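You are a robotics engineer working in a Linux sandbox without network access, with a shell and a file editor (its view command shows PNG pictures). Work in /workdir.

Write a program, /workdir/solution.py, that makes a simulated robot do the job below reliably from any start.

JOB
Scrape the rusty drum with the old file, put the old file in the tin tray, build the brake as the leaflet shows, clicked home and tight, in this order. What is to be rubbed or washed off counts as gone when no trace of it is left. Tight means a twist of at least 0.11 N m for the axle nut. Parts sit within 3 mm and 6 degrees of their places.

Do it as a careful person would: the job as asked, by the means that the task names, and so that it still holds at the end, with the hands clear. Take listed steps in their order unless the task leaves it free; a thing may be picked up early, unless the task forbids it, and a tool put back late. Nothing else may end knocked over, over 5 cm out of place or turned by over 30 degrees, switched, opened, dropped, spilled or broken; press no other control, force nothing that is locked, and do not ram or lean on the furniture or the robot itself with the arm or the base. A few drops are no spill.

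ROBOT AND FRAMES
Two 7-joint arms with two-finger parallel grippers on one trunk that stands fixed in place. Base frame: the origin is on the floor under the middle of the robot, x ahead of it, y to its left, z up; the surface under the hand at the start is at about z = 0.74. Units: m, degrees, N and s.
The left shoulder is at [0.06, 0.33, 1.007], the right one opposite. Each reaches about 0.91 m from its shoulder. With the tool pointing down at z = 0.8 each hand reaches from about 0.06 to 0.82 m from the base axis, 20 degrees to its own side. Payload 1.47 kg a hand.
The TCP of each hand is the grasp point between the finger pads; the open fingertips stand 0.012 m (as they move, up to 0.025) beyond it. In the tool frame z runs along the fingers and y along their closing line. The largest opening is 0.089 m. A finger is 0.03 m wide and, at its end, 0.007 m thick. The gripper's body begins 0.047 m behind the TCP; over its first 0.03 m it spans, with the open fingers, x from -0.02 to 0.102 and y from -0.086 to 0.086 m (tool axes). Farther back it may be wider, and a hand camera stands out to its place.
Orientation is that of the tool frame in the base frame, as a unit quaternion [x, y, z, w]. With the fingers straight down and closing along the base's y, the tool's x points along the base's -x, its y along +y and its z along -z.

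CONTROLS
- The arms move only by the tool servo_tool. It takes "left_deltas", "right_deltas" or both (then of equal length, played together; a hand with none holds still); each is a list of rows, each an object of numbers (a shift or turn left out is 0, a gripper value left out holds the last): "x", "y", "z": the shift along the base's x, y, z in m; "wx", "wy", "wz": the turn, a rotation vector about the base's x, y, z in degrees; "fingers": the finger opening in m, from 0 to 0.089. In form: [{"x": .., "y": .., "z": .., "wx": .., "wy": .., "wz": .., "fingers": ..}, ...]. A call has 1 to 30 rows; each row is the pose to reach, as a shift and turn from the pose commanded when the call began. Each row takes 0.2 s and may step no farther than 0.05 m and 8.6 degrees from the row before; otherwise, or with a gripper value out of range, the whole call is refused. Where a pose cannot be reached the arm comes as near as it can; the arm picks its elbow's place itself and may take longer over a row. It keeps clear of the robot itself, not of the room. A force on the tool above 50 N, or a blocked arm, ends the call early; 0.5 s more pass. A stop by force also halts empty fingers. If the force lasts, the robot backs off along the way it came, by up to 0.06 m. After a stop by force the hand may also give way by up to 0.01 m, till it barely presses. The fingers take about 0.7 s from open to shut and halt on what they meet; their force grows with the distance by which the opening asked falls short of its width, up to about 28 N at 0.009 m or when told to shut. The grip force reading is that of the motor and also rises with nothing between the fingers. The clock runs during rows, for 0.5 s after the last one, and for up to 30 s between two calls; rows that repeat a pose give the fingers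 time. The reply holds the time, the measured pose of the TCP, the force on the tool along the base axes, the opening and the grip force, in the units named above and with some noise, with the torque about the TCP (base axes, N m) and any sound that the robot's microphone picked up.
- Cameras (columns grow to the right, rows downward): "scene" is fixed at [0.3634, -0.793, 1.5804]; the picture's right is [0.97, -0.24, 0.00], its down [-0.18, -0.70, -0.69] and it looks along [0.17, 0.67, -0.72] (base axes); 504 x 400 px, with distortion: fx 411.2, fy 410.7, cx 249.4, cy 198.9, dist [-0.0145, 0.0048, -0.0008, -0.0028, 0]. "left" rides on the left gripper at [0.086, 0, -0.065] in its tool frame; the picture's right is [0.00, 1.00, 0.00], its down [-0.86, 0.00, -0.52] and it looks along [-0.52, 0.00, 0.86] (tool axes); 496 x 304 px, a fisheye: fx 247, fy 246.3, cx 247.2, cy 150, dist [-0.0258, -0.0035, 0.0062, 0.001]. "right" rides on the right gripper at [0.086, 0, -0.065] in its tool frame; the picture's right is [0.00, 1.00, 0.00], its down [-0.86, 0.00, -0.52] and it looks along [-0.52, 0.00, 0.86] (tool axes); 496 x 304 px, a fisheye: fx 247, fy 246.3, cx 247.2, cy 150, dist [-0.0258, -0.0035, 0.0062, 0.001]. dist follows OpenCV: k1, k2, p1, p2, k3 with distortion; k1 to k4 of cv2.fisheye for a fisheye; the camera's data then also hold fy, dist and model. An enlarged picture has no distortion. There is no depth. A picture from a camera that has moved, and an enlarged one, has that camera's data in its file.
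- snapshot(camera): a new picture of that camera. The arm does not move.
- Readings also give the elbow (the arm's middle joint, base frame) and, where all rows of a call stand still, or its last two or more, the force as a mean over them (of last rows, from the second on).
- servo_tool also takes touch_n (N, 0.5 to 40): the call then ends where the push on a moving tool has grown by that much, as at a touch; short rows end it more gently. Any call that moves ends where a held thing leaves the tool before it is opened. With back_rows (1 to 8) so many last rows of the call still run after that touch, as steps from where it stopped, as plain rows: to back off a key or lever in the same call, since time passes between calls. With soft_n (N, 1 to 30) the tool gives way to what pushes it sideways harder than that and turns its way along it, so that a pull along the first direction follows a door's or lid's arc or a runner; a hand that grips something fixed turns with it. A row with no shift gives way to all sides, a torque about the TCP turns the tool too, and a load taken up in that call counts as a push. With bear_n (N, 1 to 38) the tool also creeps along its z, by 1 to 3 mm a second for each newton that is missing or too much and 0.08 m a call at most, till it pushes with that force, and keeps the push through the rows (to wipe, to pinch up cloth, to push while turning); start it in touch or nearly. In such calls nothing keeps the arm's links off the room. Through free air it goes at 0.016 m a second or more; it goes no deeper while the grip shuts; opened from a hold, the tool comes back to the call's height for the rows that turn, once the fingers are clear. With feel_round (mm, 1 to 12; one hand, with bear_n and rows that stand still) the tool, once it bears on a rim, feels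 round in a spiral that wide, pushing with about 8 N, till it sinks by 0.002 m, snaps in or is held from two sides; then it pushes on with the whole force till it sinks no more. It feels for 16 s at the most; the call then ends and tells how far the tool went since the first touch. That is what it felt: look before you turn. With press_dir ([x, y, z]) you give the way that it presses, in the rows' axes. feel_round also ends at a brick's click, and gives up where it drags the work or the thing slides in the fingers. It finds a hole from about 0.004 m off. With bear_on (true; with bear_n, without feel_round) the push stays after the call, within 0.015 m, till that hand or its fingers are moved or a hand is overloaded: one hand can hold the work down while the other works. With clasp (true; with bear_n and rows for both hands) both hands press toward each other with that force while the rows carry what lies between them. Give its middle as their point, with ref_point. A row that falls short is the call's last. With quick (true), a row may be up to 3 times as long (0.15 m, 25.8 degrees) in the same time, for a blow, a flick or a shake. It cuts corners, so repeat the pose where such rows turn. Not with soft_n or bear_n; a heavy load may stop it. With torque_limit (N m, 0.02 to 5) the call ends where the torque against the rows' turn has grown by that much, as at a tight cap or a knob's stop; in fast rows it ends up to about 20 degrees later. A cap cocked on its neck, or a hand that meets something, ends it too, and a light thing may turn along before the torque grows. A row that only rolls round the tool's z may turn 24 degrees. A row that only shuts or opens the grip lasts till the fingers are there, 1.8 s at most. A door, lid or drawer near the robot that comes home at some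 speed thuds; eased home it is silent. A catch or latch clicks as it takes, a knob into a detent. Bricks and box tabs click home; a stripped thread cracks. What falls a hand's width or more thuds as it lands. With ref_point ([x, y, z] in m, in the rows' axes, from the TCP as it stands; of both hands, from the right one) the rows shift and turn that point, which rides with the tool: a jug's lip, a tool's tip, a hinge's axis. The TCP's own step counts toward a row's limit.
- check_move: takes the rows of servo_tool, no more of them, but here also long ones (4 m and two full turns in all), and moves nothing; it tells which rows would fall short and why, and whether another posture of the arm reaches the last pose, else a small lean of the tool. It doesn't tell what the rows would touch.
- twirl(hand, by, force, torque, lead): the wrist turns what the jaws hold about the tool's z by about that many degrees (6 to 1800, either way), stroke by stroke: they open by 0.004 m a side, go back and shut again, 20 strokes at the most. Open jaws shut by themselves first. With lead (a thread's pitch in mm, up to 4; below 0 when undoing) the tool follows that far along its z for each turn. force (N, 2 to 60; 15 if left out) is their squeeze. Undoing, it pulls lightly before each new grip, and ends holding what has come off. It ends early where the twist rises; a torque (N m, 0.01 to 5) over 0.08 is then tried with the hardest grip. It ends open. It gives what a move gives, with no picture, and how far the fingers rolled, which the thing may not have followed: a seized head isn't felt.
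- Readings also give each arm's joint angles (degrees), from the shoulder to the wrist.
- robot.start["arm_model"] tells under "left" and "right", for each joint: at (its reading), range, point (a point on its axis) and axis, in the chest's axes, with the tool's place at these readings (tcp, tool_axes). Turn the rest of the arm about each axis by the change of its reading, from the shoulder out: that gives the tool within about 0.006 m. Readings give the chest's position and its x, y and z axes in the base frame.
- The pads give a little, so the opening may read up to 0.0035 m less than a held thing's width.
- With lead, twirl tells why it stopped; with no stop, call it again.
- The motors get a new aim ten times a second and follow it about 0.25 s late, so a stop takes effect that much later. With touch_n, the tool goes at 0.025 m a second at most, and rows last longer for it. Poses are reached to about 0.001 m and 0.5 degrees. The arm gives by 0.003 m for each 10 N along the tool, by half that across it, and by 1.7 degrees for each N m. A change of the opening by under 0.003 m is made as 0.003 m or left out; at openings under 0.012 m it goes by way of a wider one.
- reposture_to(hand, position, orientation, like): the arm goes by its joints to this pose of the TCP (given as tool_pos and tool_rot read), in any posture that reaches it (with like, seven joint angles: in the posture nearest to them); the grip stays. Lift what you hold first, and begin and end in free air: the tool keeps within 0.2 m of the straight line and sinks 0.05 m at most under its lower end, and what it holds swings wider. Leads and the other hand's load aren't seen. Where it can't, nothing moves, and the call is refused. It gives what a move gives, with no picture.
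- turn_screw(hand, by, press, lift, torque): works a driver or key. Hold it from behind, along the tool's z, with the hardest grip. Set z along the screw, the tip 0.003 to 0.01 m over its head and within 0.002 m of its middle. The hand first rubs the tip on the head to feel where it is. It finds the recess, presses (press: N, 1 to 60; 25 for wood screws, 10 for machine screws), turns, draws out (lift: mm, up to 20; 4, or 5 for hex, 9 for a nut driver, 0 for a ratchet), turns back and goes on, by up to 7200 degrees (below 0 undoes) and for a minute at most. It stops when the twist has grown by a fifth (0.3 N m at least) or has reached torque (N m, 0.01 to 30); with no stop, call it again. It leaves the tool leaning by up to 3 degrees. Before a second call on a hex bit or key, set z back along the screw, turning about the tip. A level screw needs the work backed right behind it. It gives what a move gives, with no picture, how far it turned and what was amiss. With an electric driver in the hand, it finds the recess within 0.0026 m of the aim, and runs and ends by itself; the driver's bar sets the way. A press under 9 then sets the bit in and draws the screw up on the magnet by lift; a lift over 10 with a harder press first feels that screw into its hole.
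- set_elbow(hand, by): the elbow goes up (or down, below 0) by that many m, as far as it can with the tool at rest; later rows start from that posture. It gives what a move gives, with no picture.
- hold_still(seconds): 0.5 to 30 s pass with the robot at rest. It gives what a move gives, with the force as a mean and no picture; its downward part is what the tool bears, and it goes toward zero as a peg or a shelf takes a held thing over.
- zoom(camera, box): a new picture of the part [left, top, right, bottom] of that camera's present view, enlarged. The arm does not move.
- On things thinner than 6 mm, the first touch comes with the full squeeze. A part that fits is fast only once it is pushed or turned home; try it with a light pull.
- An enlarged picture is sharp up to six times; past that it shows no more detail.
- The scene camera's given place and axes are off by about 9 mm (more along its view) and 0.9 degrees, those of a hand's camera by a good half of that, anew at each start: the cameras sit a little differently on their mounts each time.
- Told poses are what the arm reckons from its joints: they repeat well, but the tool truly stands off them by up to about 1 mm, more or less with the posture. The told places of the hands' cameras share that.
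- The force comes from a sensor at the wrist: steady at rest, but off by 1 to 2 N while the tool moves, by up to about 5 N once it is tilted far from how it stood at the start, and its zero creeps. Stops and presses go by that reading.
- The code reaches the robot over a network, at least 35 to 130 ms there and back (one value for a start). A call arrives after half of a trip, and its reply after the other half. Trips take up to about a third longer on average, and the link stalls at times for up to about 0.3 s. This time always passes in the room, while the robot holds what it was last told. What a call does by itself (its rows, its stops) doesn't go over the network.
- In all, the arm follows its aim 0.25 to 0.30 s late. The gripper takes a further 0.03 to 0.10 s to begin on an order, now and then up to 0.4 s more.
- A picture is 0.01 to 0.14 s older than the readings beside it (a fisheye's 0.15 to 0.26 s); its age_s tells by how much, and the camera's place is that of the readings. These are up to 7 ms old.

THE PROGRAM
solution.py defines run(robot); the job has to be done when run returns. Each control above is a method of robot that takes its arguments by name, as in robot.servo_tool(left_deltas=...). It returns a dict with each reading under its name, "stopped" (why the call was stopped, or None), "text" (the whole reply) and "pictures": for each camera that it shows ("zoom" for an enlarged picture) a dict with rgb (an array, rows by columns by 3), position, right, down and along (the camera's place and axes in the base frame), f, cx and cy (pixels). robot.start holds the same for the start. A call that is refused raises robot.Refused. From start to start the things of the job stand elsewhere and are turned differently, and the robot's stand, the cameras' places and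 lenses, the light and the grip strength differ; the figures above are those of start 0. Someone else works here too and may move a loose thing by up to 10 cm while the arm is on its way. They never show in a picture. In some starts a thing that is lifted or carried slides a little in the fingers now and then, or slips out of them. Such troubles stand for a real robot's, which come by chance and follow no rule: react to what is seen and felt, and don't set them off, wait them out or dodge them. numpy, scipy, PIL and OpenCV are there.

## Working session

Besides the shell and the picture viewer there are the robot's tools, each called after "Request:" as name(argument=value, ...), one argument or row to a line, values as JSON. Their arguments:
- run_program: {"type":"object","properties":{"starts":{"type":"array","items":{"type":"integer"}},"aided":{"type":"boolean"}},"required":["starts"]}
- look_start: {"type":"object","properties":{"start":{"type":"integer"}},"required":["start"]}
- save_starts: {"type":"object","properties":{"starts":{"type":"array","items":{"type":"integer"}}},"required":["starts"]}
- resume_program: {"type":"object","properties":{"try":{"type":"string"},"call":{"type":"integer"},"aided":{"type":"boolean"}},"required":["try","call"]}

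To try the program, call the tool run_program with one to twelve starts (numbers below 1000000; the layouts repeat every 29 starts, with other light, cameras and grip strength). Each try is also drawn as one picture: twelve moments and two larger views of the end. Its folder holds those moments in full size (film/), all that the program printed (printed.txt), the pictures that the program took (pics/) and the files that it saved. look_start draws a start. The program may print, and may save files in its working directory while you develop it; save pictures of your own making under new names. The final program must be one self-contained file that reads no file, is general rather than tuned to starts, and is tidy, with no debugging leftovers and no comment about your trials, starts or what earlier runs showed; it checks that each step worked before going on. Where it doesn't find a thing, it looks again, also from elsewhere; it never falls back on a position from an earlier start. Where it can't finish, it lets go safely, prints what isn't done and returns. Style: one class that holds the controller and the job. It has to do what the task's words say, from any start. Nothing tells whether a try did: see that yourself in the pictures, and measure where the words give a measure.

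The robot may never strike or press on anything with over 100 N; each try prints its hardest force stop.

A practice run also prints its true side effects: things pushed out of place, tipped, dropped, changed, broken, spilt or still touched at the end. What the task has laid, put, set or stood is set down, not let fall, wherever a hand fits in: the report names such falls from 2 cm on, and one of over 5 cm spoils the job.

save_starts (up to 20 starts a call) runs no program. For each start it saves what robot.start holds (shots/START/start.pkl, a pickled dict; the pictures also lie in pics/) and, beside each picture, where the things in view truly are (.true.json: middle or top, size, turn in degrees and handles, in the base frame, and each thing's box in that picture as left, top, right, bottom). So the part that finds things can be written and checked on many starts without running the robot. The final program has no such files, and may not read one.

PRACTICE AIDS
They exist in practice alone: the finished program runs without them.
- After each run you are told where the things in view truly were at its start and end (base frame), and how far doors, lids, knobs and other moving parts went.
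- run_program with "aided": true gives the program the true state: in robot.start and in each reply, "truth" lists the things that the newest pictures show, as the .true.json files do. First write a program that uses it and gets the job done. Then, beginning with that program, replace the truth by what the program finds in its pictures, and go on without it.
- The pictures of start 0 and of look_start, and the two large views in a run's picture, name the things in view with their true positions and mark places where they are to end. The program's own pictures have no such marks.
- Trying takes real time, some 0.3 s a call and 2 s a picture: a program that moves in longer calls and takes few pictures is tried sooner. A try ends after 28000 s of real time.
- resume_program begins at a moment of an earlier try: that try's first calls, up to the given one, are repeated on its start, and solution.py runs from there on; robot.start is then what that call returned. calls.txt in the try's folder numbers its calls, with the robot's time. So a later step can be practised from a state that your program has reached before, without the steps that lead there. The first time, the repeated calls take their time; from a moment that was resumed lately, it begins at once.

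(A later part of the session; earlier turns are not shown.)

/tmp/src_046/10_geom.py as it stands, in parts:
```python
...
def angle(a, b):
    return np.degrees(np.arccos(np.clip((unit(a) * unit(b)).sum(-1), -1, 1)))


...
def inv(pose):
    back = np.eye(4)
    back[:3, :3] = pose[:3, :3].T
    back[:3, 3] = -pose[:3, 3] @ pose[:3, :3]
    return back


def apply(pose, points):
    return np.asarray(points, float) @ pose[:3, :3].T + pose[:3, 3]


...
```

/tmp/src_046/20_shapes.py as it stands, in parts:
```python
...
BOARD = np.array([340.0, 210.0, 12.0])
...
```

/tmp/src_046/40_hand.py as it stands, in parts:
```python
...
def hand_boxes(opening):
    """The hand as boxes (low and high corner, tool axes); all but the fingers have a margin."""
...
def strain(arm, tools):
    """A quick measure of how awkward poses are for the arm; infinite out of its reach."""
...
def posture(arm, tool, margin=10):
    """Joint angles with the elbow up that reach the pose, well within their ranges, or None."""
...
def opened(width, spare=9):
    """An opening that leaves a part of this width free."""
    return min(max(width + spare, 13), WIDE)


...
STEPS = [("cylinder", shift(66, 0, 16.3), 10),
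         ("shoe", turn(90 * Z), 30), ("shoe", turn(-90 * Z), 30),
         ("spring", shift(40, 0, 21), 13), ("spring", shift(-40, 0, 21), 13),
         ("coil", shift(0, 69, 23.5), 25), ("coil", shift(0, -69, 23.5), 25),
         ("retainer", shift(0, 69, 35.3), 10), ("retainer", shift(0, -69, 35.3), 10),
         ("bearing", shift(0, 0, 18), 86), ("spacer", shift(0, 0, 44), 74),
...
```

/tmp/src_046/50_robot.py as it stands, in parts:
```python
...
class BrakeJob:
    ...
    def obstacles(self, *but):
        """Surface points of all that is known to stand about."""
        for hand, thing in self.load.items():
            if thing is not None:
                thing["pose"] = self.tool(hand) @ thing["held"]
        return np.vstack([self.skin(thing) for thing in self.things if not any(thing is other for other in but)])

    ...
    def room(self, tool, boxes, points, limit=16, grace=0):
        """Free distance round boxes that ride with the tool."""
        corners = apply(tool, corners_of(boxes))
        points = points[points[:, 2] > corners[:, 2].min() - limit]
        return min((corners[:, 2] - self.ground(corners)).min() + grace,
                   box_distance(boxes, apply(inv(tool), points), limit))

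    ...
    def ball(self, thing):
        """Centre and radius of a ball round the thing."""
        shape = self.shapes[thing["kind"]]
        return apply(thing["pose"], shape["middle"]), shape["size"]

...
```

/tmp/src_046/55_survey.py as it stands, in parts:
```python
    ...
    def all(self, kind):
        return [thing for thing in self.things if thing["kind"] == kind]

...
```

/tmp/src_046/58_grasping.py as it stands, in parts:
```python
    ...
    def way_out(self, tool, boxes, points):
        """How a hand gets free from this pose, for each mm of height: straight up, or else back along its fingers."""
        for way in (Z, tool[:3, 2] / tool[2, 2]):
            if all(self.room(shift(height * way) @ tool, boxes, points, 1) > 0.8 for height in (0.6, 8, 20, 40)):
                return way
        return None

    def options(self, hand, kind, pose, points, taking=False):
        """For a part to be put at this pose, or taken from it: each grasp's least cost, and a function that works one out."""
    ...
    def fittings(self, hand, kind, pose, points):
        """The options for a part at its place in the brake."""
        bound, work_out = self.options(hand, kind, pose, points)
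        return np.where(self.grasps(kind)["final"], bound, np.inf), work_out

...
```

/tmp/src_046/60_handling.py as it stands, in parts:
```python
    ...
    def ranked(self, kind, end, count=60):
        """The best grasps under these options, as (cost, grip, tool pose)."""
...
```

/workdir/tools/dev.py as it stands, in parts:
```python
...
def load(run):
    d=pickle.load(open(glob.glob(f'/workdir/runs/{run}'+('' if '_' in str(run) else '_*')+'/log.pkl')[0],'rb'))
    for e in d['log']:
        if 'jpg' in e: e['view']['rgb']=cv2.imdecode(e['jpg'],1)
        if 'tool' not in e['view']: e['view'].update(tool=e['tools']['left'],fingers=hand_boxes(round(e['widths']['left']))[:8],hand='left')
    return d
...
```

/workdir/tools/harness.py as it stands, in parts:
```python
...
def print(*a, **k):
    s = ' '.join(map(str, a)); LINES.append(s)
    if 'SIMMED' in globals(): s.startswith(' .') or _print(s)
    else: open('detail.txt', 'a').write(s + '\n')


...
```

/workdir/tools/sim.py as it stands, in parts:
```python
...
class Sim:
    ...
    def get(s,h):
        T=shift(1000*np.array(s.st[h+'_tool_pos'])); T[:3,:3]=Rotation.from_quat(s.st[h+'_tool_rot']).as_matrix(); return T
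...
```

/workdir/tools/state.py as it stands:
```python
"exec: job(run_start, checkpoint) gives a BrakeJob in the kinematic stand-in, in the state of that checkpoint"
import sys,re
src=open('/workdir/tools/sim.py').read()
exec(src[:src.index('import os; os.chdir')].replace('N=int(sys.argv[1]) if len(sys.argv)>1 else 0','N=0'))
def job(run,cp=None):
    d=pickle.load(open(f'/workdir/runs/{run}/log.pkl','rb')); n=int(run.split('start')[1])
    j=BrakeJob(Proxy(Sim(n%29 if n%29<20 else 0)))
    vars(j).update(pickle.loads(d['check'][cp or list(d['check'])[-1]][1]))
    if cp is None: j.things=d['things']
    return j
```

```bash
cd /workdir && sed -n 175,300p src/40_hand.py; cat > m47.py <<'EOF'
exec(open('/workdir/tools/state.py').read())
np.set_printoptions(precision=1,suppress=True,linewidth=200)
j=job('046_start35','12retainer')
for t in j.things:
    if not t.get('fixed'): print(t['kind'],j.ball(t)[0],t['pose'][:3,2]*100)
goal=j.plate@[p for k,p,*_ in STEPS if k=='retainer'][1]
t=[t for t in j.all('retainer') if not t.get('fixed')][0]
pts=j.obstacles(t)
for h in j.arm:
    o=j.options(h,'retainer',t['pose'],pts,True)
    print(h,np.isfinite(o[0]).sum(),[(round(c,1),tl[:3,2].round(1)) for c,g,tl in j.ranked('retainer',o)][:8])
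    print(' puts',[(round(c,1),tl[:3,2].round(1)) for c,g,tl in j.ranked('retainer',j.fittings(h,'retainer',goal,pts))][:4])
EOF
python3 m47.py; grep -n "retainer" runs/046_start35/detail.txt | head -12 | cut -c1-150
```

```text
               for a in (-56, -52, -45, -30, -15, 0, 15, 30, 45, 52, 56) for side in (90, -90)]
        return rim + [(turn(a * Z) @ frame(X, side, (68, 0, 15)), 3.6, grid(spaced(-40, 40, 2), spaced(-11, 11, 1)))
                      for a in (-20, 0, 20) for side in (Y, -Y)]
    if kind == "spring":
        return [(turn(a * Y) @ shift(0, y, 0) @ downward(90), 9.6, grid(spaced(-35, 35, 2) - y, (-1, 0, 1)))
                for a in np.arange(0, 360, 7.5) for y in (0, -20, 20, -30, 30) + (-10, 10) * int(a == 0)]
    if kind == "file":
        return [(turn(roll * X) @ shift(x, 0, 0) @ downward(side), width,
                 grid(spaced(*ends, 2) - x, (-1.5, 0, 1.5)) * [np.cos(np.radians(side)), 1])
                for places, rolls, width, ends in (((12, 27, 42, 60), [0], 20, (-5, 125)),
                                                   ((-67, -90), (0, 45, 90, 135), 24, (-118, -51)))
                for x, roll, side in grid(places, rolls, (0, 180))]
    if kind == "cylinder":
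        return [(down, 54, grid(spaced(-2.5, 2.5, 1), spaced(-2.5, 2.5, 1)))]
    width, contact = dict(bearing=(40, upright(-5, 5)), spacer=(24, upright(-20, 20)), coil=(13.3, upright(-6.5, 6.5)),
                          retainer=(16, upright(-4, 4)), cap=(51.5, upright(-14, 18)),
                          nut=(19, grid(spaced(-5, 5, 1), spaced(-6, 3.4, 0.7))))[kind]
    return [(down, width, contact)] + [(down, 25.4, upright(3.6, 6))] * (kind == "nut")


def make_grasps(kind, shape):
    """Tool poses in the part's axes that hold it well, with their costs, and its width in the fingers."""
    tools, costs, widths = [], [], []
    reach, slack = dict(spacer=20, cap=18).get(kind, 6), dict(shoe=5).get(kind, 1.6)
    for base, width, contact in pinches(kind):
        tip = fingertip(width)
        contact = np.c_[contact[:, 0], 0 * contact[:, 0], contact[:, 1]]
        pitches = np.arange(-180, 180, 10) if kind in (*SNAPS, "nut") else \
            np.arange(-50, 51, 10) if kind in LONG else np.arange(-90, 91, 10)
        offsets = (0, -5, 5, -10, 10) if kind not in LONG else (0,)
        depths = spaced(-reach / 2, reach + 4, reach / 4)
        if kind == "spring":
            pitches, depths = (0, -8, 8, -16, 16, -24, 24, -36, 36, -50, 50), (1.6, 2.8, 3.8, 8, 16)
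        for pitch, aside, depth in grid(pitches, offsets, depths):
            if kind == "spring":
                depth = (depth - 15 * np.sin(np.radians(abs(pitch)))) / np.cos(np.radians(pitch))
            tool = turn(pitch * Y) @ shift(aside, 0, depth - tip)
            x, _, z = apply(inv(tool), contact).T
            under = (np.abs(x) < 14.3) & (z < tip - 0.7) & (z > tip - 40)
            share = under.mean() * max(1, np.ptp(contact[:, 0]) / 30)
            if share < (0.2 if kind == "spring" else 0.33) or depth > reach + 4:
                continue
            part = apply(inv(base @ tool), shape["skin"])
            if min(box_distance(hand_boxes(width + spare), part - deeper * Z, 1)
                   for spare, deeper in ((slack, 0), (9, 1.5))) < 0.1:
                continue
            tools.append(base @ tool)
            widths.append(width)
            off_centre = norm(base[:2, 3] - shape["skin"][:, :2].mean(0))
            costs.append(-np.log(min(share, 1)) + (aside / 14) ** 2 + 1 / (2 + tip - z[under].mean())
                         + (off_centre / 45) ** 2)
    tools, widths = np.array(tools), np.array(widths)
    final = dict(nut=(tools[:, 2, 2] < -0.9999) & (norm(tools[:, :2, 3]) < 0.1) & (widths == widths.min()),
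                 spring=np.abs(tools[:, 2, 1]) < 0.01).get(kind, widths > 0)
    return dict(tool=tools, cost=np.array(costs), spins=symmetries(kind), final=final,
                width=widths.max(), least=widths.min())


def opened(width, spare=9):
    """An opening that leaves a part of this width free."""
    return min(max(width + spare, 13), WIDE)


def file_grip(slant=0):
    """The tool's pose on the file's handle, butt in the palm, with the file swung this much toward the camera."""
    return turn(90 * X) @ shift(-77, 0, 0) @ downward(0, 90 - slant)


def stud_grip(out, way, side):
    """The tool's pose, pointing this way, on the drum's stud that lies toward out; side is the camera's, along z."""
    tool = drawn_back(frame(way, side * Z, STUD * out), fingertip(9) - 10)
    return lifted(tool, 48.5 - apply(tool, corners_of(hand_boxes(9)[:1]))[:, 2].min())


def roll_over():
    """The drum's pose at each degree as it is tipped over toward x, from open side up to studs up.

    Early on it is drawn back as well, so that it stays within reach of both arms.
    """
    rim, poses = np.array([(60, 0, 73), (92, 0, 46), (95, 0, 43), (97.5, 0, 10), (97.5, 0, 5), (95, 0, 0)]), [OPEN_UP]
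    for _ in range(180):
        points = apply(poses[-1], rim)
        poses.append(turn(Y, points[apply(turn(Y / 2), points)[:, 2].argmin()]) @ poses[-1])
    return np.array([shift(-np.interp(tilt, (6, 38), (0, 75)) * X) @ pose for tilt, pose in enumerate(poses)])


def strokes(inner, outer, count):
    """Angles and radii of a zigzag over a sector of the drum's floor; it lingers by the hub and by the wall."""
    way = []
    for i in range(count):
        radius = np.interp((i, i + 1), (count / 7, count - count / 7), (inner, outer))
        half = (180 / len(SECTORS) + np.degrees(7 / radius)) * (-1) ** i * [1, -1]
        way.append(np.linspace(*zip(half, radius), int(np.ptp(half) / 7.6) + 2)[1:])
    return np.vstack([[(side, inner) for side in spaced(0, 180 / len(SECTORS) + np.degrees(7 / inner), 7)], *way])


FILE_END, SECTORS = 125 * X, np.arange(6) * 60 + 30
OPEN_UP = shift(73 * Z) @ turn(180 * X)
OTHER = dict(left="right", right="left")
HEADROOM, MARGIN, LEVELS = 58, 26, np.array([0, 100, 140, 180, 215, 250, 290, 340, 390, 440])
THREAD, TIGHT = 1.5, 0.2

# ---------------------------------------------------------------- the job

# What lies about: how many of each, and the colour by which it is told from the bench.
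STOCK = dict(file=(1, "odd"), shoe=(2, "odd"), spring=(2, "red"), bearing=(2, "odd"), cap=(1, "grey"),
             cylinder=(1, "odd"), spacer=(1, "dark"), coil=(2, "green"), nut=(1, "odd"), retainer=(2, "odd"))

# The leaflet's steps: the part, its pose on the backing plate and the height from which it is brought down.
STEPS = [("cylinder", shift(66, 0, 16.3), 10),
         ("shoe", turn(90 * Z), 30), ("shoe", turn(-90 * Z), 30),
         ("spring", shift(40, 0, 21), 13), ("spring", shift(-40, 0, 21), 13),
         ("coil", shift(0, 69, 23.5), 25), ("coil", shift(0, -69, 23.5), 25),
         ("retainer", shift(0, 69, 35.3), 10), ("retainer", shift(0, -69, 35.3), 10),
         ("bearing", shift(0, 0, 18), 86), ("spacer", shift(0, 0, 44), 74),
         ("drum", shift(0, 0, 3)),
         ("bearing", shift(0, 0, 70.2), 34), ("nut", shift(0, 0, 82), 22), ("cap", shift(0, 0, 82), 34)]

SNAPS = ("cylinder", "spring", "retainer", "cap")

# The bench in the axes of the plate, which is bolted to it: its top, and the places that are looked over.
BENCH = np.array([(-284, -640), (400, 742)])
TILES = [(-130, 130), (-130, 450), (160, 470), (160, 200), (50, -280), (-170, -250)]
bearing [555.1 418.7 758.6] [ -0.   0. 100.]
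bearing [493.8 485.  758.5] [ -0.   0. 100.]
cap [560.8 571.6 760.3] [  0.  -0. 100.]
spacer [502.8 383.7 771.7] [  0.   0. 100.]
nut [374.5 490.6 757.8] [  0.  -0. 100.]
retainer [311.7 422.1 747.6] [92.7 37.4  2.6]
leaflet [853.4 -60.7 851.8] [  0.   0. 100.]
drum [ 512.3 -367.2  773.6] [ -0.  -0. 100.]
left 49 []
 puts [(np.float64(0.4), array([ 0. , -0.2, -1. ])), (np.float64(0.5), array([ 0. , -0.3, -0.9])), (np.float64(0.5), array([ 0. , -0.3, -0.9])), (np.float64(0.5), array([ 0. , -0.2, -1. ]))]
right 10 [(np.float64(4.7), array([ 0.8,  0.3, -0.5])), (np.float64(4.7), array([ 0.7,  0.3, -0.6]))]
 puts [(np.float64(0.4), array([ 0. , -0.2, -1. ])), (np.float64(0.4), array([ 0. , -0.3, -0.9])), (np.float64(0.5), array([ 0. , -0.3, -0.9])), (np.float64(0.5), array([-0. , -0.2, -1. ]))]
704:== CHECKPOINT 11retainer call 846 t1501
710:   [139] glance retainer [ 0.1 -0.  -0. ] [ 0. -0.  0.] q 0.93
716:#858 t1521 picked retainer lean 0 left [470.5 297.9 766.5] F [-0.3  1.1  0.7] w 14.8
721:   [140] held retainer [-0.1  0.  -0.1] [-0.1 -0.2 -0. ] q 0.94
737:   [141] glance retainer [ 0.7  0.3 -0.5] [-0.  0.  0.] q 0.96
755:   poked retainer False
761:   [142] glance retainer [-0.4  0.3 -0.1] [ 0. -0.  0.] q 0.96
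767:#905 t1583 picked retainer lean 20 right [513.5 102.6 854.3] F [0.6 1.1 1.3] w 15.5
779:   tugged retainer right
783:   [143] held retainer [-0.2 -0.2 -0.5] [ 0.  -0.4  0. ] q 0.92
817:   [144] held retainer [ 0.9 -0.  -0.1] [0.  0.3 0. ] q 0.95
851:Looking again: the retainer does not go in
```

```bash
cd /workdir && cat > m47.py <<'EOF'
exec(open('/workdir/tools/state.py').read())
np.set_printoptions(precision=1,suppress=True,linewidth=200)
d=pickle.load(open('/workdir/runs/046_start35/log.pkl','rb'))
for cp in d['check']:
    s=pickle.loads(d['check'][cp][1])
    print(cp,[(t['pose'][:3,3].round(),(t['pose'][:3,2]*100).round()) for t in s['things'] if t['kind']=='retainer'])
j=job('046_start35','12retainer')
print(j.board[:3,3],BOARD, j.plate[:3,0])
t=[t for t in j.all('retainer') if not t.get('fixed')][0]
print(apply(inv(j.board),t['pose'][:3,3]))
pts=j.obstacles(t); kind='retainer'
g=j.grasps(kind)
for hand in ['left']:
    bound,wo=j.options(hand,kind,t['pose'],pts,True)
    tools=(t['pose']@g['spins'])[None]@g['tool'][:,None]
    boxes=hand_boxes(opened(16,9))
    for i in np.argsort(bound)[:6]:
        c=strain(j.arm[hand],tools[i]); ok=angle(tools[i][:,:3,2],-Z)<66
        for s in np.argsort(np.where(ok,c,np.inf))[:3]:
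            T=tools[i,s]; print(i,s,'%.1f'%c[s],T[:3,2],'room %.1f'%j.room(T,boxes,pts,4,3),j.way_out(T,boxes,pts),posture(j.arm[hand],T))
EOF
python3 m47.py
```

```text
0new []
1scrape_drum [(array([470., 298., 744.]), array([  0.,   0., 100.])), (array([312., 422., 748.]), array([93., 37.,  3.]))]
2stow_file [(array([470., 298., 744.]), array([  0.,   0., 100.])), (array([312., 422., 748.]), array([93., 37.,  3.]))]
3turn_drum [(array([470., 298., 744.]), array([  0.,   0., 100.])), (array([312., 422., 748.]), array([93., 37.,  3.]))]
4cylinder [(array([470., 298., 744.]), array([  0.,   0., 100.])), (array([312., 422., 748.]), array([93., 37.,  3.]))]
5shoe [(array([470., 298., 744.]), array([  0.,   0., 100.])), (array([312., 422., 748.]), array([93., 37.,  3.]))]
6shoe [(array([470., 298., 744.]), array([  0.,   0., 100.])), (array([312., 422., 748.]), array([93., 37.,  3.]))]
7spring [(array([470., 298., 744.]), array([  0.,   0., 100.])), (array([312., 422., 748.]), array([93., 37.,  3.]))]
8spring [(array([470., 298., 744.]), array([  0.,   0., 100.])), (array([312., 422., 748.]), array([93., 37.,  3.]))]
9coil [(array([470., 298., 744.]), array([  0.,   0., 100.])), (array([312., 422., 748.]), array([93., 37.,  3.]))]
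10coil [(array([470., 298., 744.]), array([  0.,   0., 100.])), (array([312., 422., 748.]), array([93., 37.,  3.]))]
11retainer [(array([470., 298., 744.]), array([  0.,   0., 100.])), (array([312., 422., 748.]), array([93., 37.,  3.]))]
12retainer [(array([513., 109., 835.]), array([  0.,   0., 100.])), (array([312., 422., 748.]), array([93., 37.,  3.]))]
[492.7 424.7 740. ] [340. 210.  12.] [ 1.  0. -0.]
[-181.    -2.3    7.6]
982 23 0.2 [-0.3 -0.2 -0.9] room -1.4 None [-22.   -0.8  -0.1 154.1   3.7  45.4  -3.6]
982 0 0.3 [-0.4  0.1 -0.9] room -0.4 None [-13.1   0.8  -0.2 152.6 -11.6  47.6  20.4]
982 22 0.4 [-0.2 -0.4 -0.9] room 0.2 None [-31.6   2.    0.7 151.9  18.   49.2 -26.9]
983 23 0.2 [-0.3 -0.2 -0.9] room -1.4 None [-22.   -0.6  -0.1 154.2   3.7  45.1  -3.6]
983 0 0.3 [-0.4  0.1 -0.9] room -1.6 None [-13.1   1.   -0.2 152.7 -11.7  47.3  20.4]
983 22 0.4 [-0.2 -0.4 -0.9] room -0.6 None [-31.6   2.2   0.7 152.   18.1  48.9 -27. ]
947 23 0.5 [-0.4 -0.2 -0.9] room -2.1 None [-22.5   7.6   0.4 144.3   2.8  56.7  -3. ]
947 0 0.6 [-0.5 -0.  -0.9] room -1.0 None [-12.9   9.   -1.2 143.1  -7.6  58.3  17. ]
947 22 0.7 [-0.3 -0.4 -0.8] room -0.0 None [-32.2  10.    2.1 142.6  12.7  59.4 -22.7]
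946 23 0.5 [-0.4 -0.2 -0.9] room -2.1 None [-22.5   7.5   0.4 144.1   2.8  57.   -3. ]
946 0 0.6 [-0.5 -0.  -0.9] room -1.5 None [-12.9   8.9  -1.2 142.9  -7.6  58.6  17. ]
946 22 0.7 [-0.3 -0.4 -0.8] room -0.0 None [-32.3   9.9   2.1 142.4  12.6  59.7 -22.6]
910 23 0.9 [-0.6 -0.3 -0.8] room -3.4 None [-22.6  16.5   0.5 134.2   2.1  67.9  -2.6]
910 0 1.0 [-0.6 -0.1 -0.8] room -7.2 None [-13.8  17.6  -1.3 133.2  -5.   69.1  14.8]
910 22 1.1 [-0.5 -0.5 -0.7] room -9.4 None [-31.3  18.5   2.4 132.8   8.9  69.9 -19.7]
909 23 0.9 [-0.6 -0.3 -0.8] room -3.4 None [-22.6  16.4   0.5 134.    2.1  68.2  -2.6]
909 0 1.0 [-0.6 -0.1 -0.8] room -6.1 None [-13.8  17.6  -1.3 133.   -4.9  69.4  14.8]
909 22 1.1 [-0.5 -0.5 -0.7] room -8.3 None [-31.3  18.4   2.4 132.6   8.9  70.2 -19.7]
```

```bash
cd /workdir && grep -v 'posture off' runs/046_start37/detail.txt | awk '/CHECKPOINT 10coil/{f=1} f' | grep -v "repos" | cut -c1-170 | sed -n '14,75p'
```

```text
 .#871 t1516 servo r [ 612.4 -123.4  882.1] F [-0.3 -0.6 -0.7] M [12 -5 -1] w13.7 g28 n8 
   [137] held coil [0.3 0.1 0.3] [-0.  -0.1 -0. ] q 0.49
   [138] held coil [-0.2  0.1  0.9] [-0.   0.6 -0. ] q 0.5
   [139] held coil [-5.4  0.2  4.9] [0. 2. 0.] q 0.54
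 .#878 t1520 servo r [ 612.5 -117.6  878.9] F [-0.4 -1.  -0.5] M [16 -7 -1] w13.7 g28 n2 
 .#879 t1522 servo r [ 612.3 -117.1  878.9] F [-0.6 -0.8 -0.5] M [13 -8 -2] w13.7 g28 n2 
 .#880 t1523 servo r [ 611.8 -118.4  879.7] F [-0.5 -0.5 -0.6] M [ 9 -7 -1] w13.7 g27 n2 
 .#882 t1526 servo r [ 612.4 -118.2  869.3] F [-0.7 -0.9  0.3] M [13 -7  0] w13.7 g28 n2 {'touch_n': 3}
#882 t1526   touch right off [ 0.3 -0.7 15.2] [-0.1 -0.3 -0.3] F [-0.7 -0.9  0.3] w 13.7
 .#883 t1529 servo r [ 613.5 -117.1  869.3] F [-0.7 -0.5  7.6] M [ 1 -8 -3] w13.7 g28 n14 {'bear_n': 7}
 .#884 t1531 servo r [ 613.4 -117.1  869.3] F [-0.5 -0.6  3.8] M [ 4 -8 -1] w13.7 g28 n3 
 .#885 t1532 servo r [ 613.2 -117.1  869.3] F [ 0.6 -0.4  2.1] M [ 9 -8  1] w13.7 g28 n3 
 .#886 t1533 servo r [ 612.9 -117.8  869.3] F [-0.5 -0.7  1.9] M [12 -6 -2] w13.7 g28 n3 
#886 t1533   unloaded right off [ 0.8 -0.3 15.2] [-0.   0.2  0.1] F [-0.5 -0.7  1.9] w 13.7
 .#887 t1535 servo r [ 613.3 -117.6  869.3] F [-2.6 -1.3  6.4] M [ 7  0 -4] w13.7 g28 n8 {'bear_n': 6}
#887 t1535   press 6 {'upright': np.True_} right off [ 1.2 -0.1 15.2] [-0.1  0.1  0.1] F [-2.6 -1.3  6.4] w 13.7
   #888 servo: the right tool went since the first touch: [-0.0016, 0.0038, -0.0067] | stopped in row 2 (right hand): it sank and bears again, or is held from two sides
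 .#888 t1541 servo r [ 611.6 -113.9  862.7] F [-0.4 -0.6 -0.1] M [10 -9  0] w13.7 g28 n2 {'bear_n': 10, 'feel_round': 2}
#888 t1541   press 10 {'feel_round': 2} right off [-0.5  3.6  8.6] [ 0.2 -1.1  0.9] F [-0.4 -0.6 -0.1] w 13.7
 .#889 t1544 servo r [ 613.7 -114.9  858.8] F [-1.8 -2.2  7.8] M [-4 -6 -2] w13.3 g28 n14 {'bear_n': 7}
 .#890 t1546 servo r [ 613.7 -115.   858.9] F [-0.3 -0.6  3.4] M [  3 -11   0] w13.3 g28 n3 
 .#891 t1547 servo r [ 613.7 -115.   858.9] F [ 0.8 -0.4  2.1] M [  4 -13   2] w13.3 g28 n3 
 .#892 t1548 servo r [ 613.8 -115.   858.8] F [-0.2 -1.8  2. ] M [ 0 -8  0] w13.3 g28 n3 
#892 t1548   unloaded right off [1.7 2.5 4.7] [-0.1  0.2 -0.1] F [-0.2 -1.8  2. ] w 13.3
 .#893 t1552 servo r [ 613.7 -114.9  858.8] F [-1.6 -3.7  6.6] M [-2 -8 -3] w13.3 g28 n14 {'bear_n': 7}
 .#894 t1553 servo r [ 613.6 -115.   858.8] F [ 0.9 -2.2  2.3] M [  2 -13   1] w13.3 g28 n3 
 .#895 t1554 servo r [ 613.6 -115.   858.8] F [ 0.  -2.8  1.9] M [  3 -10   0] w13.3 g28 n3 
 .#896 t1555 servo r [ 613.7 -114.9  858.8] F [ 0.  -2.9  1.8] M [  4 -12  -1] w13.3 g28 n3 
#896 t1555   unloaded right off [1.6 2.6 4.7] [-0.  -0.1  0.1] F [ 0.  -2.9  1.8] w 13.3
   #897 servo: the right tool went since the first touch: [-0.002, 0.0, 0.0006] | stopped in row 2 (right hand): it sank and bears again, or is held from two sides
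 .#897 t1560 servo r [ 611.3 -114.7  859.5] F [ 0.3 -1.9  0. ] M [ 17 -10   1] w13.3 g28 n2 {'bear_n': 10, 'feel_round': 3.5}
#897 t1560   press 10 {'feel_round': 3.5} right off [-0.8  2.8  5.4] [ 0.3 -1.3 -0.7] F [ 0.3 -1.9  0. ] w 13.3
 .#898 t1563 servo r [ 613.4 -114.8  858.6] F [-1.2 -2.   7.3] M [-2 -9 -3] w13.3 g28 n14 {'bear_n': 7}
 .#899 t1564 servo r [ 613.3 -114.8  858.7] F [1.1 0.  4.1] M [  4 -14   2] w13.3 g28 n3 
 .#900 t1566 servo r [ 613.3 -114.8  858.7] F [1.3 0.  2.4] M [  8 -12   2] w13.3 g28 n3 
 .#901 t1567 servo r [ 613.  -114.8  858.7] F [1.8 0.3 1.6] M [ 11 -15   3] w13.3 g27 n3 
#901 t1567   unloaded right off [0.9 2.7 4.6] [ 0.1 -0.2 -0.2] F [1.8 0.3 1.6] w 13.3
 .#902 t1568 servo r [ 613.  -114.8  858.8] F [ 0.1 -0.2  0.4] M [ 11 -10   0] w13.3 g28 n3 
#902 t1568   unloaded right off [0.9 2.7 4.7] [-0.  -0.1 -0.2] F [ 0.1 -0.2  0.4] w 13.3
 .#903 t1570 servo r [ 612.8 -114.   889. ] F [-0.8 -0.6 -0.9] M [ 12 -12  -1] w13.3 g28 n4 {'touch_n': 10}
#903 t1570   touch right off [ 0.7  3.5 34.9] [-0.  -0.1 -0.2] F [-0.8 -0.6 -0.9] w 13.3
 .#904 t1571 servo r [ 612.4 -117.9  886.3] F [-0.6 -0.7 -1.1] M [14 -9  0] w13.3 g28 n2 
 .#905 t1572 servo r [ 612.4 -117.8  887.6] F [-0.6 -0.8 -0.9] M [15 -9  0] w13.3 g27 n2 
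 .#906 t1573 servo r [ 611.  -117.   887.6] F [-0.5 -0.6 -0.6] M [11 -7  0] w13.3 g28 n2 
   [140] held coil [-1.5  0.1 -0.9] [-0.1  1.  -0. ] q 0.51
   [141] held coil [ 0.3  0.  -2.7] [-0.  -0.5 -0. ] q 0.51
 .#911 t1576 servo r [ 612.6 -115.5  877.8] F [-0.7 -0.7 -0.8] M [ 14 -11  -2] w13.3 g28 n2 
 .#912 t1577 servo r [ 612.6 -115.4  877.8] F [-0.7 -0.4 -0.9] M [  9 -11  -1] w13.3 g28 n2 
 .#913 t1578 servo r [ 612.1 -115.5  878.9] F [-0.3 -0.9 -0.7] M [15 -6  1] w13.3 g28 n2 
 .#915 t1581 servo r [ 612.6 -114.4  863.9] F [ 0.1  0.6 -0.2] M [14 -8  1] w13.3 g28 n2 {'touch_n': 3}
#915 t1581   touch right off [ 0.4  0.9 10.6] [-0.2 -0.   0.2] F [ 0.1  0.6 -0.2] w 13.3
 .#916 t1584 servo r [ 613.3 -114.3  858.1] F [-1.   0.5  7.6] M [ 6 -8 -2] w13.3 g28 n14 {'bear_n': 7}
 .#917 t1586 servo r [ 613.4 -114.3  858.1] F [0.3 0.6 4.1] M [ 8 -8  1] w13.3 g29 n3 
 .#918 t1587 servo r [ 613.3 -114.4  858.1] F [1.  0.7 2.4] M [ 14 -11   2] w13.3 g28 n3 
 .#919 t1588 servo r [ 613.5 -114.3  858.1] F [-0.7  0.   2.1] M [13 -7 -1] w13.3 g28 n3 
#919 t1588   unloaded right off [1.3 1.  4.8] [-0.1 -0.1 -0.3] F [-0.7  0.   2.1] w 13.3
 .#920 t1591 servo r [ 613.4 -114.4  858.1] F [-1.7 -0.3  7.7] M [-1 -2 -1] w13.3 g28 n14 {'bear_n': 7}
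 .#921 t1593 servo r [ 613.4 -114.4  858.1] F [-0.1  0.6  4.5] M [ 2 -5  0] w13.3 g28 n3 
 .#922 t1594 servo r [ 613.4 -114.4  858.1] F [2.1 1.2 1.6] M [ 7 -8  4] w13.3 g28 n3 
 .#923 t1595 servo r [ 613.4 -114.4  858.1] F [0.5 0.5 0.2] M [ 5 -6  1] w13.3 g28 n3 
#923 t1595   unloaded right off [1.2 0.9 4.8] [0.1 0.2 0. ] F [0.5 0.5 0.2] w 13.3
 .#924 t1597 servo r [ 613.4 -114.4  858.1] F [-1.4 -0.4  6.9] M [-3 -2 -1] w13.3 g28 n8 {'bear_n': 6}
```

```bash
cd /workdir && sed -n '/^def settle/,$p' src/30_vision.py
```

```text
def settle(model, guess, spread, reaches):
    """Least-squares fit of numbers to picture edges.

    model(numbers) gives (view, edges) pairs; spread tells how far from zero each number may be.
    """
    numbers, spread = np.array(guess, float), np.array(spread, float)
    for reach in reaches:
        pairs = model(numbers)
        scale = [view["f"] / norm(edges[:, :3].mean(0) - view["pose"][:3, 3]) for view, edges in pairs]
        spans = [max(1.5, reach * s) for s in scale]
        found = [nearest_edges(view, edges, span) for (view, edges), span in zip(pairs, spans)]

        def misses(pairs):
            return np.concatenate([((project(view, edges[:, :3]) - pixels) * normal).sum(1)
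                                   for (view, edges), (pixels, normal, _) in zip(pairs, found)])

        miss = misses(pairs)
        slopes = np.stack([(misses(model(numbers + 1e-3 * e)) - miss) / 1e-3 for e in np.eye(len(numbers))], 1)
        trust = np.concatenate([weight for _, _, weight in found])
        width = 0.35 * np.repeat(spans, [len(edges) for _, edges in pairs])
        step = np.zeros(len(numbers))
        for _ in range(5):
            weighted = slopes.T * (trust / (1 + ((miss + slopes @ step) / width) ** 2) ** 2 / width ** 2 / 8)
            step = -np.linalg.solve(weighted @ slopes + np.diag(spread ** -2),
                                    weighted @ miss + numbers / spread ** 2)
        numbers += step
    return numbers


def in_sight(view, points):
    """Which points lie in the picture, clear of the fingers and of what screens them."""
    eye, pixels = view["pose"][:3, 3], project(view, points)
    seen = ((pixels > 3) & (pixels < np.array(view["rgb"].shape[1::-1]) - 4)).all(1)
    own = apply(inv(view["tool"]), eye)
    along = (view["fingers"] - own) / (apply(inv(view["tool"]), points[seen]) - own + 1e-9)[:, None, None]
    seen[seen] = ~(along.min(2).max(-1) < np.minimum(along.max(2).min(-1), 1)).any(1)
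    for shape, pose in view.get("screens", []):
        if seen.any():
            seen[seen] = ~hidden(shape, apply(inv(pose), points[seen]), apply(inv(pose), eye))
    return seen


def showing(shape, pose, view):
    """The shape's edge samples (in its own axes) that the view can show."""
    edges = outline(shape, apply(inv(pose), view["pose"][:3, 3]))
    return edges[in_sight(view, apply(pose, edges[:, :3]))]


def support(view, edges):
    """For each edge sample, from 0 to 1, how well the view bears it out."""
    near = max(0.8, 0.3 * view["f"] / norm(edges[:, :3].mean(0) - view["pose"][:3, 3]))
    pixels, _, weight = nearest_edges(view, edges, 2 * near)
    return weight * np.exp(-0.5 * (norm(pixels - project(view, edges[:, :3])) / near) ** 2)


def fit(shape, pose, views, spread=FREE, play=0.6, reaches=((1.6, 1.0), (0.6, 0.35, 0.2))):
    """The pose near the given one at which the shape's edges lie on those of the views, and their support.

    Each view may be off sideways by about play.
    """
    def model(numbers):
        own = nudged(pose, numbers)
        return [(view, carried(shift(view["pose"][:3, :2] @ off) @ own, edges))
                for view, off, edges in zip(views, numbers[6:].reshape(-1, 2), shown) if len(edges) > 5]

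    numbers, aside = np.zeros(6), grid(*[np.linspace(-4, 4, 13) * play] * 2)
    for view in views:
        axes = view["pose"][:3, :2]
        numbers = np.r_[numbers, (search(shape, [pose], aside @ axes.T, [view], 0.8, 1)[0] - pose)[:3, 3] @ axes]
    for group in reaches:
        shown = [showing(shape, nudged(pose, numbers), view) for view in views]
        if not model(numbers):
            return pose, np.zeros(1)
        numbers = settle(model, numbers, np.r_[spread, [play] * 2 * len(views)], group)
    return nudged(pose, numbers), np.concatenate([support(*pair) for pair in model(numbers)])


def edge_field(view, depth, slack):
    """How well an edge of each of eight directions is borne out within slack mm: a small view with that as picture."""
    scale = min(1, 2.2 * depth / (slack * view["f"]))
    key = "field", round(np.log(scale) * 4)
    if key not in view:
        root = cv2.resize(np.sqrt(view["rgb"].astype(np.float32) + 4), None, None, scale, scale, cv2.INTER_AREA)
        root = cv2.GaussianBlur(root, (0, 0), 0.7)
        dx, dy = cv2.Sobel(root, -1, 1, 0) / 8, cv2.Sobel(root, -1, 0, 1) / 8
        slopes = np.stack([norm(dx * c + dy * s) for c, s, _ in compass(np.arange(8) * 22.5)], -1)
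        clear = np.maximum(slopes - np.roll(slopes, 4, -1), 0).astype(np.float32)
        clear = cv2.dilate(clear / (clear + 0.22), np.ones((3, 3)))
        field = cv2.GaussianBlur(clear, (0, 0), 0.8) - 0.5 * cv2.GaussianBlur(clear, (0, 0), 7) - 0.22
        view[key] = dict(view, rgb=np.pad(field, ((1, 1), (1, 1), (0, 0)), constant_values=-0.1),
                         f=view["f"] * scale, c=(view["c"] + 0.5) * scale + 0.5)
    return view[key]


def search(shape, poses, shifts, views, slack, count, shown=None):
    """The poses, each with its best shift, whose edges agree best with the views."""
    found = []
    for pose in poses:
        total = np.zeros(len(shifts))
        for view in views:
            edges = carried(pose, outline(shape, apply(inv(pose), view["pose"][:3, 3])) if shown is None else shown)
            small = edge_field(view, norm((pose - view["pose"])[:3, 3]), slack)
            way = np.round(heading(traced(small, edges)[1]) / 22.5).astype(int) % 8
            rows, cols, _ = small["rgb"].shape
            for first in range(0, len(shifts), 128):
                some = slice(first, first + 128)
                col, row = np.moveaxis(project(small, edges[:, :3] + shifts[some, None]) + 0.5, -1, 0).astype(int)
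                total[some] += small["rgb"][np.clip(row, 0, rows - 1), np.clip(col, 0, cols - 1), way].sum(1)
        found.append((total.max(), shift(shifts[total.argmax()]) @ pose))
    return [pose for _, pose in sorted(found, key=lambda option: -option[0])[:count]]


def pinhole(lens, tool):
    """A hand's fisheye picture as a view."""
    inner = np.array([[lens["f"], 0, lens["cx"]], [0, lens["fy"], lens["cy"]], [0, 0, 1]])
    outer = np.array([[260.0, 0, 400], [0, 260, 220], [0, 0, 1]])
    maps = cv2.fisheye.initUndistortRectifyMap(inner, np.array(lens["dist"], float), np.eye(3), outer, (800, 440), cv2.CV_32FC1)
    return dict(rgb=cv2.remap(lens["rgb"], *maps, cv2.INTER_LINEAR), pose=tool @ MOUNT, f=outer[0, 0], c=outer[:2, 2],
                tool=tool, fingers=hand_boxes(WIDE)[:8])


def hand_eye(shape, pose, views, mount):
    """The camera's true mount, the shape's pose and its support, from one hand's views of it from several sides."""
    marks = shape["edges"][::4, :3]

    def posed(numbers):
        return [dict(view, pose=view["tool"] @ nudged(mount, numbers)) for view in views], nudged(pose, numbers[6:])

    def misses(numbers):
        looks, own = posed(numbers)
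        off = [apply(inv(view["pose"]) @ own, marks) - points for view, points in zip(looks, seen)]
        return np.r_[np.ravel(off), numbers / MOUNT_SPREAD]

    def model(numbers):
        looks, own = posed(numbers)
        return [(view, carried(own, edges)) for view, edges in zip(looks, shown)]

    numbers = np.zeros(12)
    for span in (30, 12, 6):
        (looks, own), seen = posed(numbers), []
        for view in looks:
            steps = np.linspace(-span, span, 25)
            near = search(shape, [own], grid(steps, steps, 0.6 * steps[::4]), [view], 1 + span / 8, 1)[0]
            near = search(shape, [near @ turn(a * Z) for a in steps], grid(*[(-1, 0, 1)] * 3), [view], 1.5, 1)[0]
            seen.append(apply(inv(view["pose"]) @ fit(shape, near, [view], (5, 5, 5, 1, 1, 2), 0.01)[0], marks))
        numbers = least_squares(misses, numbers, loss="soft_l1", f_scale=0.3).x
    looks, own = posed(numbers)
    shown = [showing(shape, own, view) for view in looks]
    numbers = settle(model, numbers, MOUNT_SPREAD, (1.0, 0.7, 0.5, 0.35))
    return nudged(mount, numbers), nudged(pose, numbers[6:]), np.mean([support(*pair).mean() for pair in model(numbers)])


def attitudes(kind):
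    """A coarse set of the ways in which a thing can lie, and how far apart they are in slope, roll and yaw."""
    if kind in ("cylinder", "spring", "shoe", "file"):
        yaws, steps, slopes, rolls = dict(
            cylinder=(180, (25, 36, 18), (0, 25, -25), range(0, 360, 36)),
            spring=(180, (8, 60, 6), (0, 8, -8), (0, 90, 180, 270)),
            shoe=(360, (8, 14, 8), (0, 8, -8), (0, 14, -14, 90, -90)),
            file=(360, (45, 4, 4), (0, 45, 90, 135), (0, 4, -4)))[kind]
        angles = grid(np.arange(0, yaws, steps[2]), slopes, rolls)
    else:
        steps, tilts = (20, 20, 50), range(0, 181 if kind in ("cap", "nut") else 91, 18)
        angles = [(yaw, 0, tilt) for tilt in tilts
                  for yaw in np.linspace(0, 360, 1 + int(19 * np.sin(np.radians(tilt))), endpoint=False)]
    return [turn(yaw * Z) @ turn(slope * X) @ turn(roll * Y) @ turn(spin * Z) for yaw, slope, roll in angles
            for spin in ((0, 30) if kind == "nut" else (0,))], np.array(steps)


def sharpen(shape, poses, steps, views, slack):
    """The best of some coarse poses, made exact, and its support; steps tells how far off their turn may be."""
    middle, free = shape["middle"], np.any(steps[:2])
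    for share in (0.4, 0.15):
        slack = max(0.8, 0.6 * slack)
        spins, near = np.unique(grid(*[(-share, 0, share)] * 3) * steps, axis=0), np.arange(-2, 3) * slack
        poses = [search(shape, [pose @ turn(spin, middle) for spin in spins], grid(near, near, near if free else [0]),
                        views, slack, 1)[0] for pose in poses]
    pose, shares = max((fit(shape, pose, views, FREE if free else STANDING) for pose in poses),
                       key=lambda found: (found[1] - 0.4).sum())
    if free and abs(pose[2, 2]) > 0.8:
        level = frame(pose[2, 2] * Z, pose[:3, 0], apply(pose, middle)) @ shift(-middle)
        level, borne = fit(shape, level, views, LEVEL)
        if borne.mean() > shares.mean() - 0.07:
            return level, borne.mean()
    return pose, shares.mean()


def recognise(kind, shape, centre, views, span=8, like=None):
    """The pose and support of a thing whose middle is within span of the centre, and whose turn is like this."""
    poses, steps = attitudes(kind)
    if like is not None and kind in ("shoe", "file"):
        along = int(kind == "shoe")
        poses = [pose for pose in poses if angle(pose[:3, along], like[:3, along]) < (17 if along else 9)]
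    slack = np.clip(shape["radius"] / 11, 1.3, 4)
    reach = spaced(-span, span, 1.3 * slack)
    poses = [found for side in (-1, 0, 1) for found in search(
        shape, [placed(pose, centre) @ shift(-shape["middle"]) for pose in poses if round(0.7 * pose[2, 2]) == side],
        grid(reach, reach, reach[1:-1]), views, slack, 3 - abs(side))]
    return sharpen(shape, poses, steps, views, slack)


def locate(shape, pose, views, spans, swing):
    """The pose and support of a big thing that stands level, within these spans (x, y) and swing of this pose."""
    slack = np.clip(max(spans) / 15, 2, 6)
    yaws, places = np.unique(spaced(-swing, swing, 0.6 * slack)), grid(*(spaced(-s, s, slack) for s in spans), [0])
    return sharpen(shape, search(shape, [pose @ turn(yaw * Z) for yaw in yaws], places, views, slack, 3),
                   np.array([0, 0, 0.7 * slack * bool(swing)]), views, slack)


def tints(view):
    """Redness, yellowness and brightness of each pixel (as logarithms) against its wide surroundings."""
    if "tints" not in view:
        red, green, blue = np.moveaxis(np.log(cv2.GaussianBlur(view["rgb"].astype(np.float32), (0, 0), 0.8) + 6), -1, 0)
        tint = np.dstack([red - green, (red + green) / 2 - blue, green])
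        usual = median_filter(cv2.resize(tint, (62, 62), interpolation=cv2.INTER_AREA), (17, 17, 1), mode="reflect")
        view["tints"] = tint - cv2.resize(usual, tint.shape[1::-1])
    return view["tints"]


def ramp(values, low, high):
    return np.clip((values - low) / (high - low), 0, 1)


def stamp(pixels, size, radius):
    """A mask of this size with a dot at each of the pixel places."""
    mask = np.zeros(np.add(size, 2), np.uint8)
    col, row = np.clip(np.round(pixels) + 1, 0, np.add(size[::-1], 1)).astype(int).T
    mask[row, col] = 1
    return cv2.dilate(mask[1:-1, 1:-1], cv2.getStructuringElement(cv2.MORPH_ELLIPSE, (2 * radius + 1,) * 2))


def colour_map(spots, views, screens):
    """How much each spot looks, from all sides, like something odd, green, red, dark or grey."""
    total, count = 0, 0
    for view in views:
        pixels, (red, yellow, bright) = project(view, spots), np.moveaxis(tints(view), -1, 0)
        looks = np.dstack([ramp(norm(np.dstack([red / 0.06, yellow / 0.12, np.minimum(bright, 0) / 0.45])), 0.7, 1.7),
                           ramp(-red, 0.2, 0.4), ramp(red, 0.1, 0.3), ramp(-bright, 0.35, 0.8), ramp(-yellow, 0.1, 0.25)])
        covered = sample(stamp(project(view, screens), red.shape, 5), pixels)
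        seen = in_sight(view, spots)[:, None] & (covered == 0)
        total, count = total + seen * np.hstack([sample(looks[..., :4], pixels), sample(looks[..., 4], pixels)]), count + seen
    return dict(zip(("odd", "green", "red", "dark", "grey"), (total / (count + 0.3)).T))


def best_footprint(kind, shape, field):
    """Where on a map with cells of CELL mm the thing's footprint fits best: score, cell and turn."""
    poses = [pose for pose in attitudes(kind)[0] if abs(pose[2, 1]) < 0.01 and pose[2, 2] > -0.4
             and ((pose[2, 2] > 0.9999) != (kind == "cylinder") or kind == "shoe" and pose[2, 0] < -0.9999)]
    half, best = int(shape["radius"] / CELL) + 8, (-np.inf, None, None)
    for pose in poses:
        cells = apply(pose, shape["skin"] - shape["middle"])[:, 1::-1] / CELL + half
        inner = cv2.erode(stamp(cells, (2 * half + 1,) * 2, 1), np.ones((2, 2)))
        outer = stamp(cells, inner.shape, 5) - stamp(cells, inner.shape, 2)
        score = cv2.filter2D(field, -1, inner / inner.sum() - 0.7 * outer / outer.sum(), borderType=cv2.BORDER_CONSTANT)
        if score.max() > best[0]:
            best = score.max(), score.argmax(), pose
    return best


def rust_left(shape, pose, views):
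    """The headings, from the drum's middle, at which its floor is redder than bare iron from all sides."""
    axis = np.arange(-88, 89.0)
    offsets = grid(axis, axis, [0])
    spots, excess = apply(pose, 41.5 * Z) + offsets, np.full(len(offsets), np.inf)
    for view in views:
        colour = np.log(sample(cv2.GaussianBlur(view["rgb"].astype(np.float32), (0, 0), 2), project(view, spots)) + 2)
        redness = colour[:, 0] - colour[:, 1]
        seen = (np.abs(norm(offsets) - 58) < 28) & in_sight(dict(view, screens=[(shape, pose)]), spots + Z)
        if seen.any():
            excess[seen] = np.minimum(excess[seen], redness[seen] - np.percentile(redness[seen], 30))
    red = (np.isfinite(excess) & (excess > 0.043)).astype(np.uint8).reshape(len(axis), -1)
    return heading(offsets[cv2.erode(red, np.ones((5, 5))).ravel() > 0])
```

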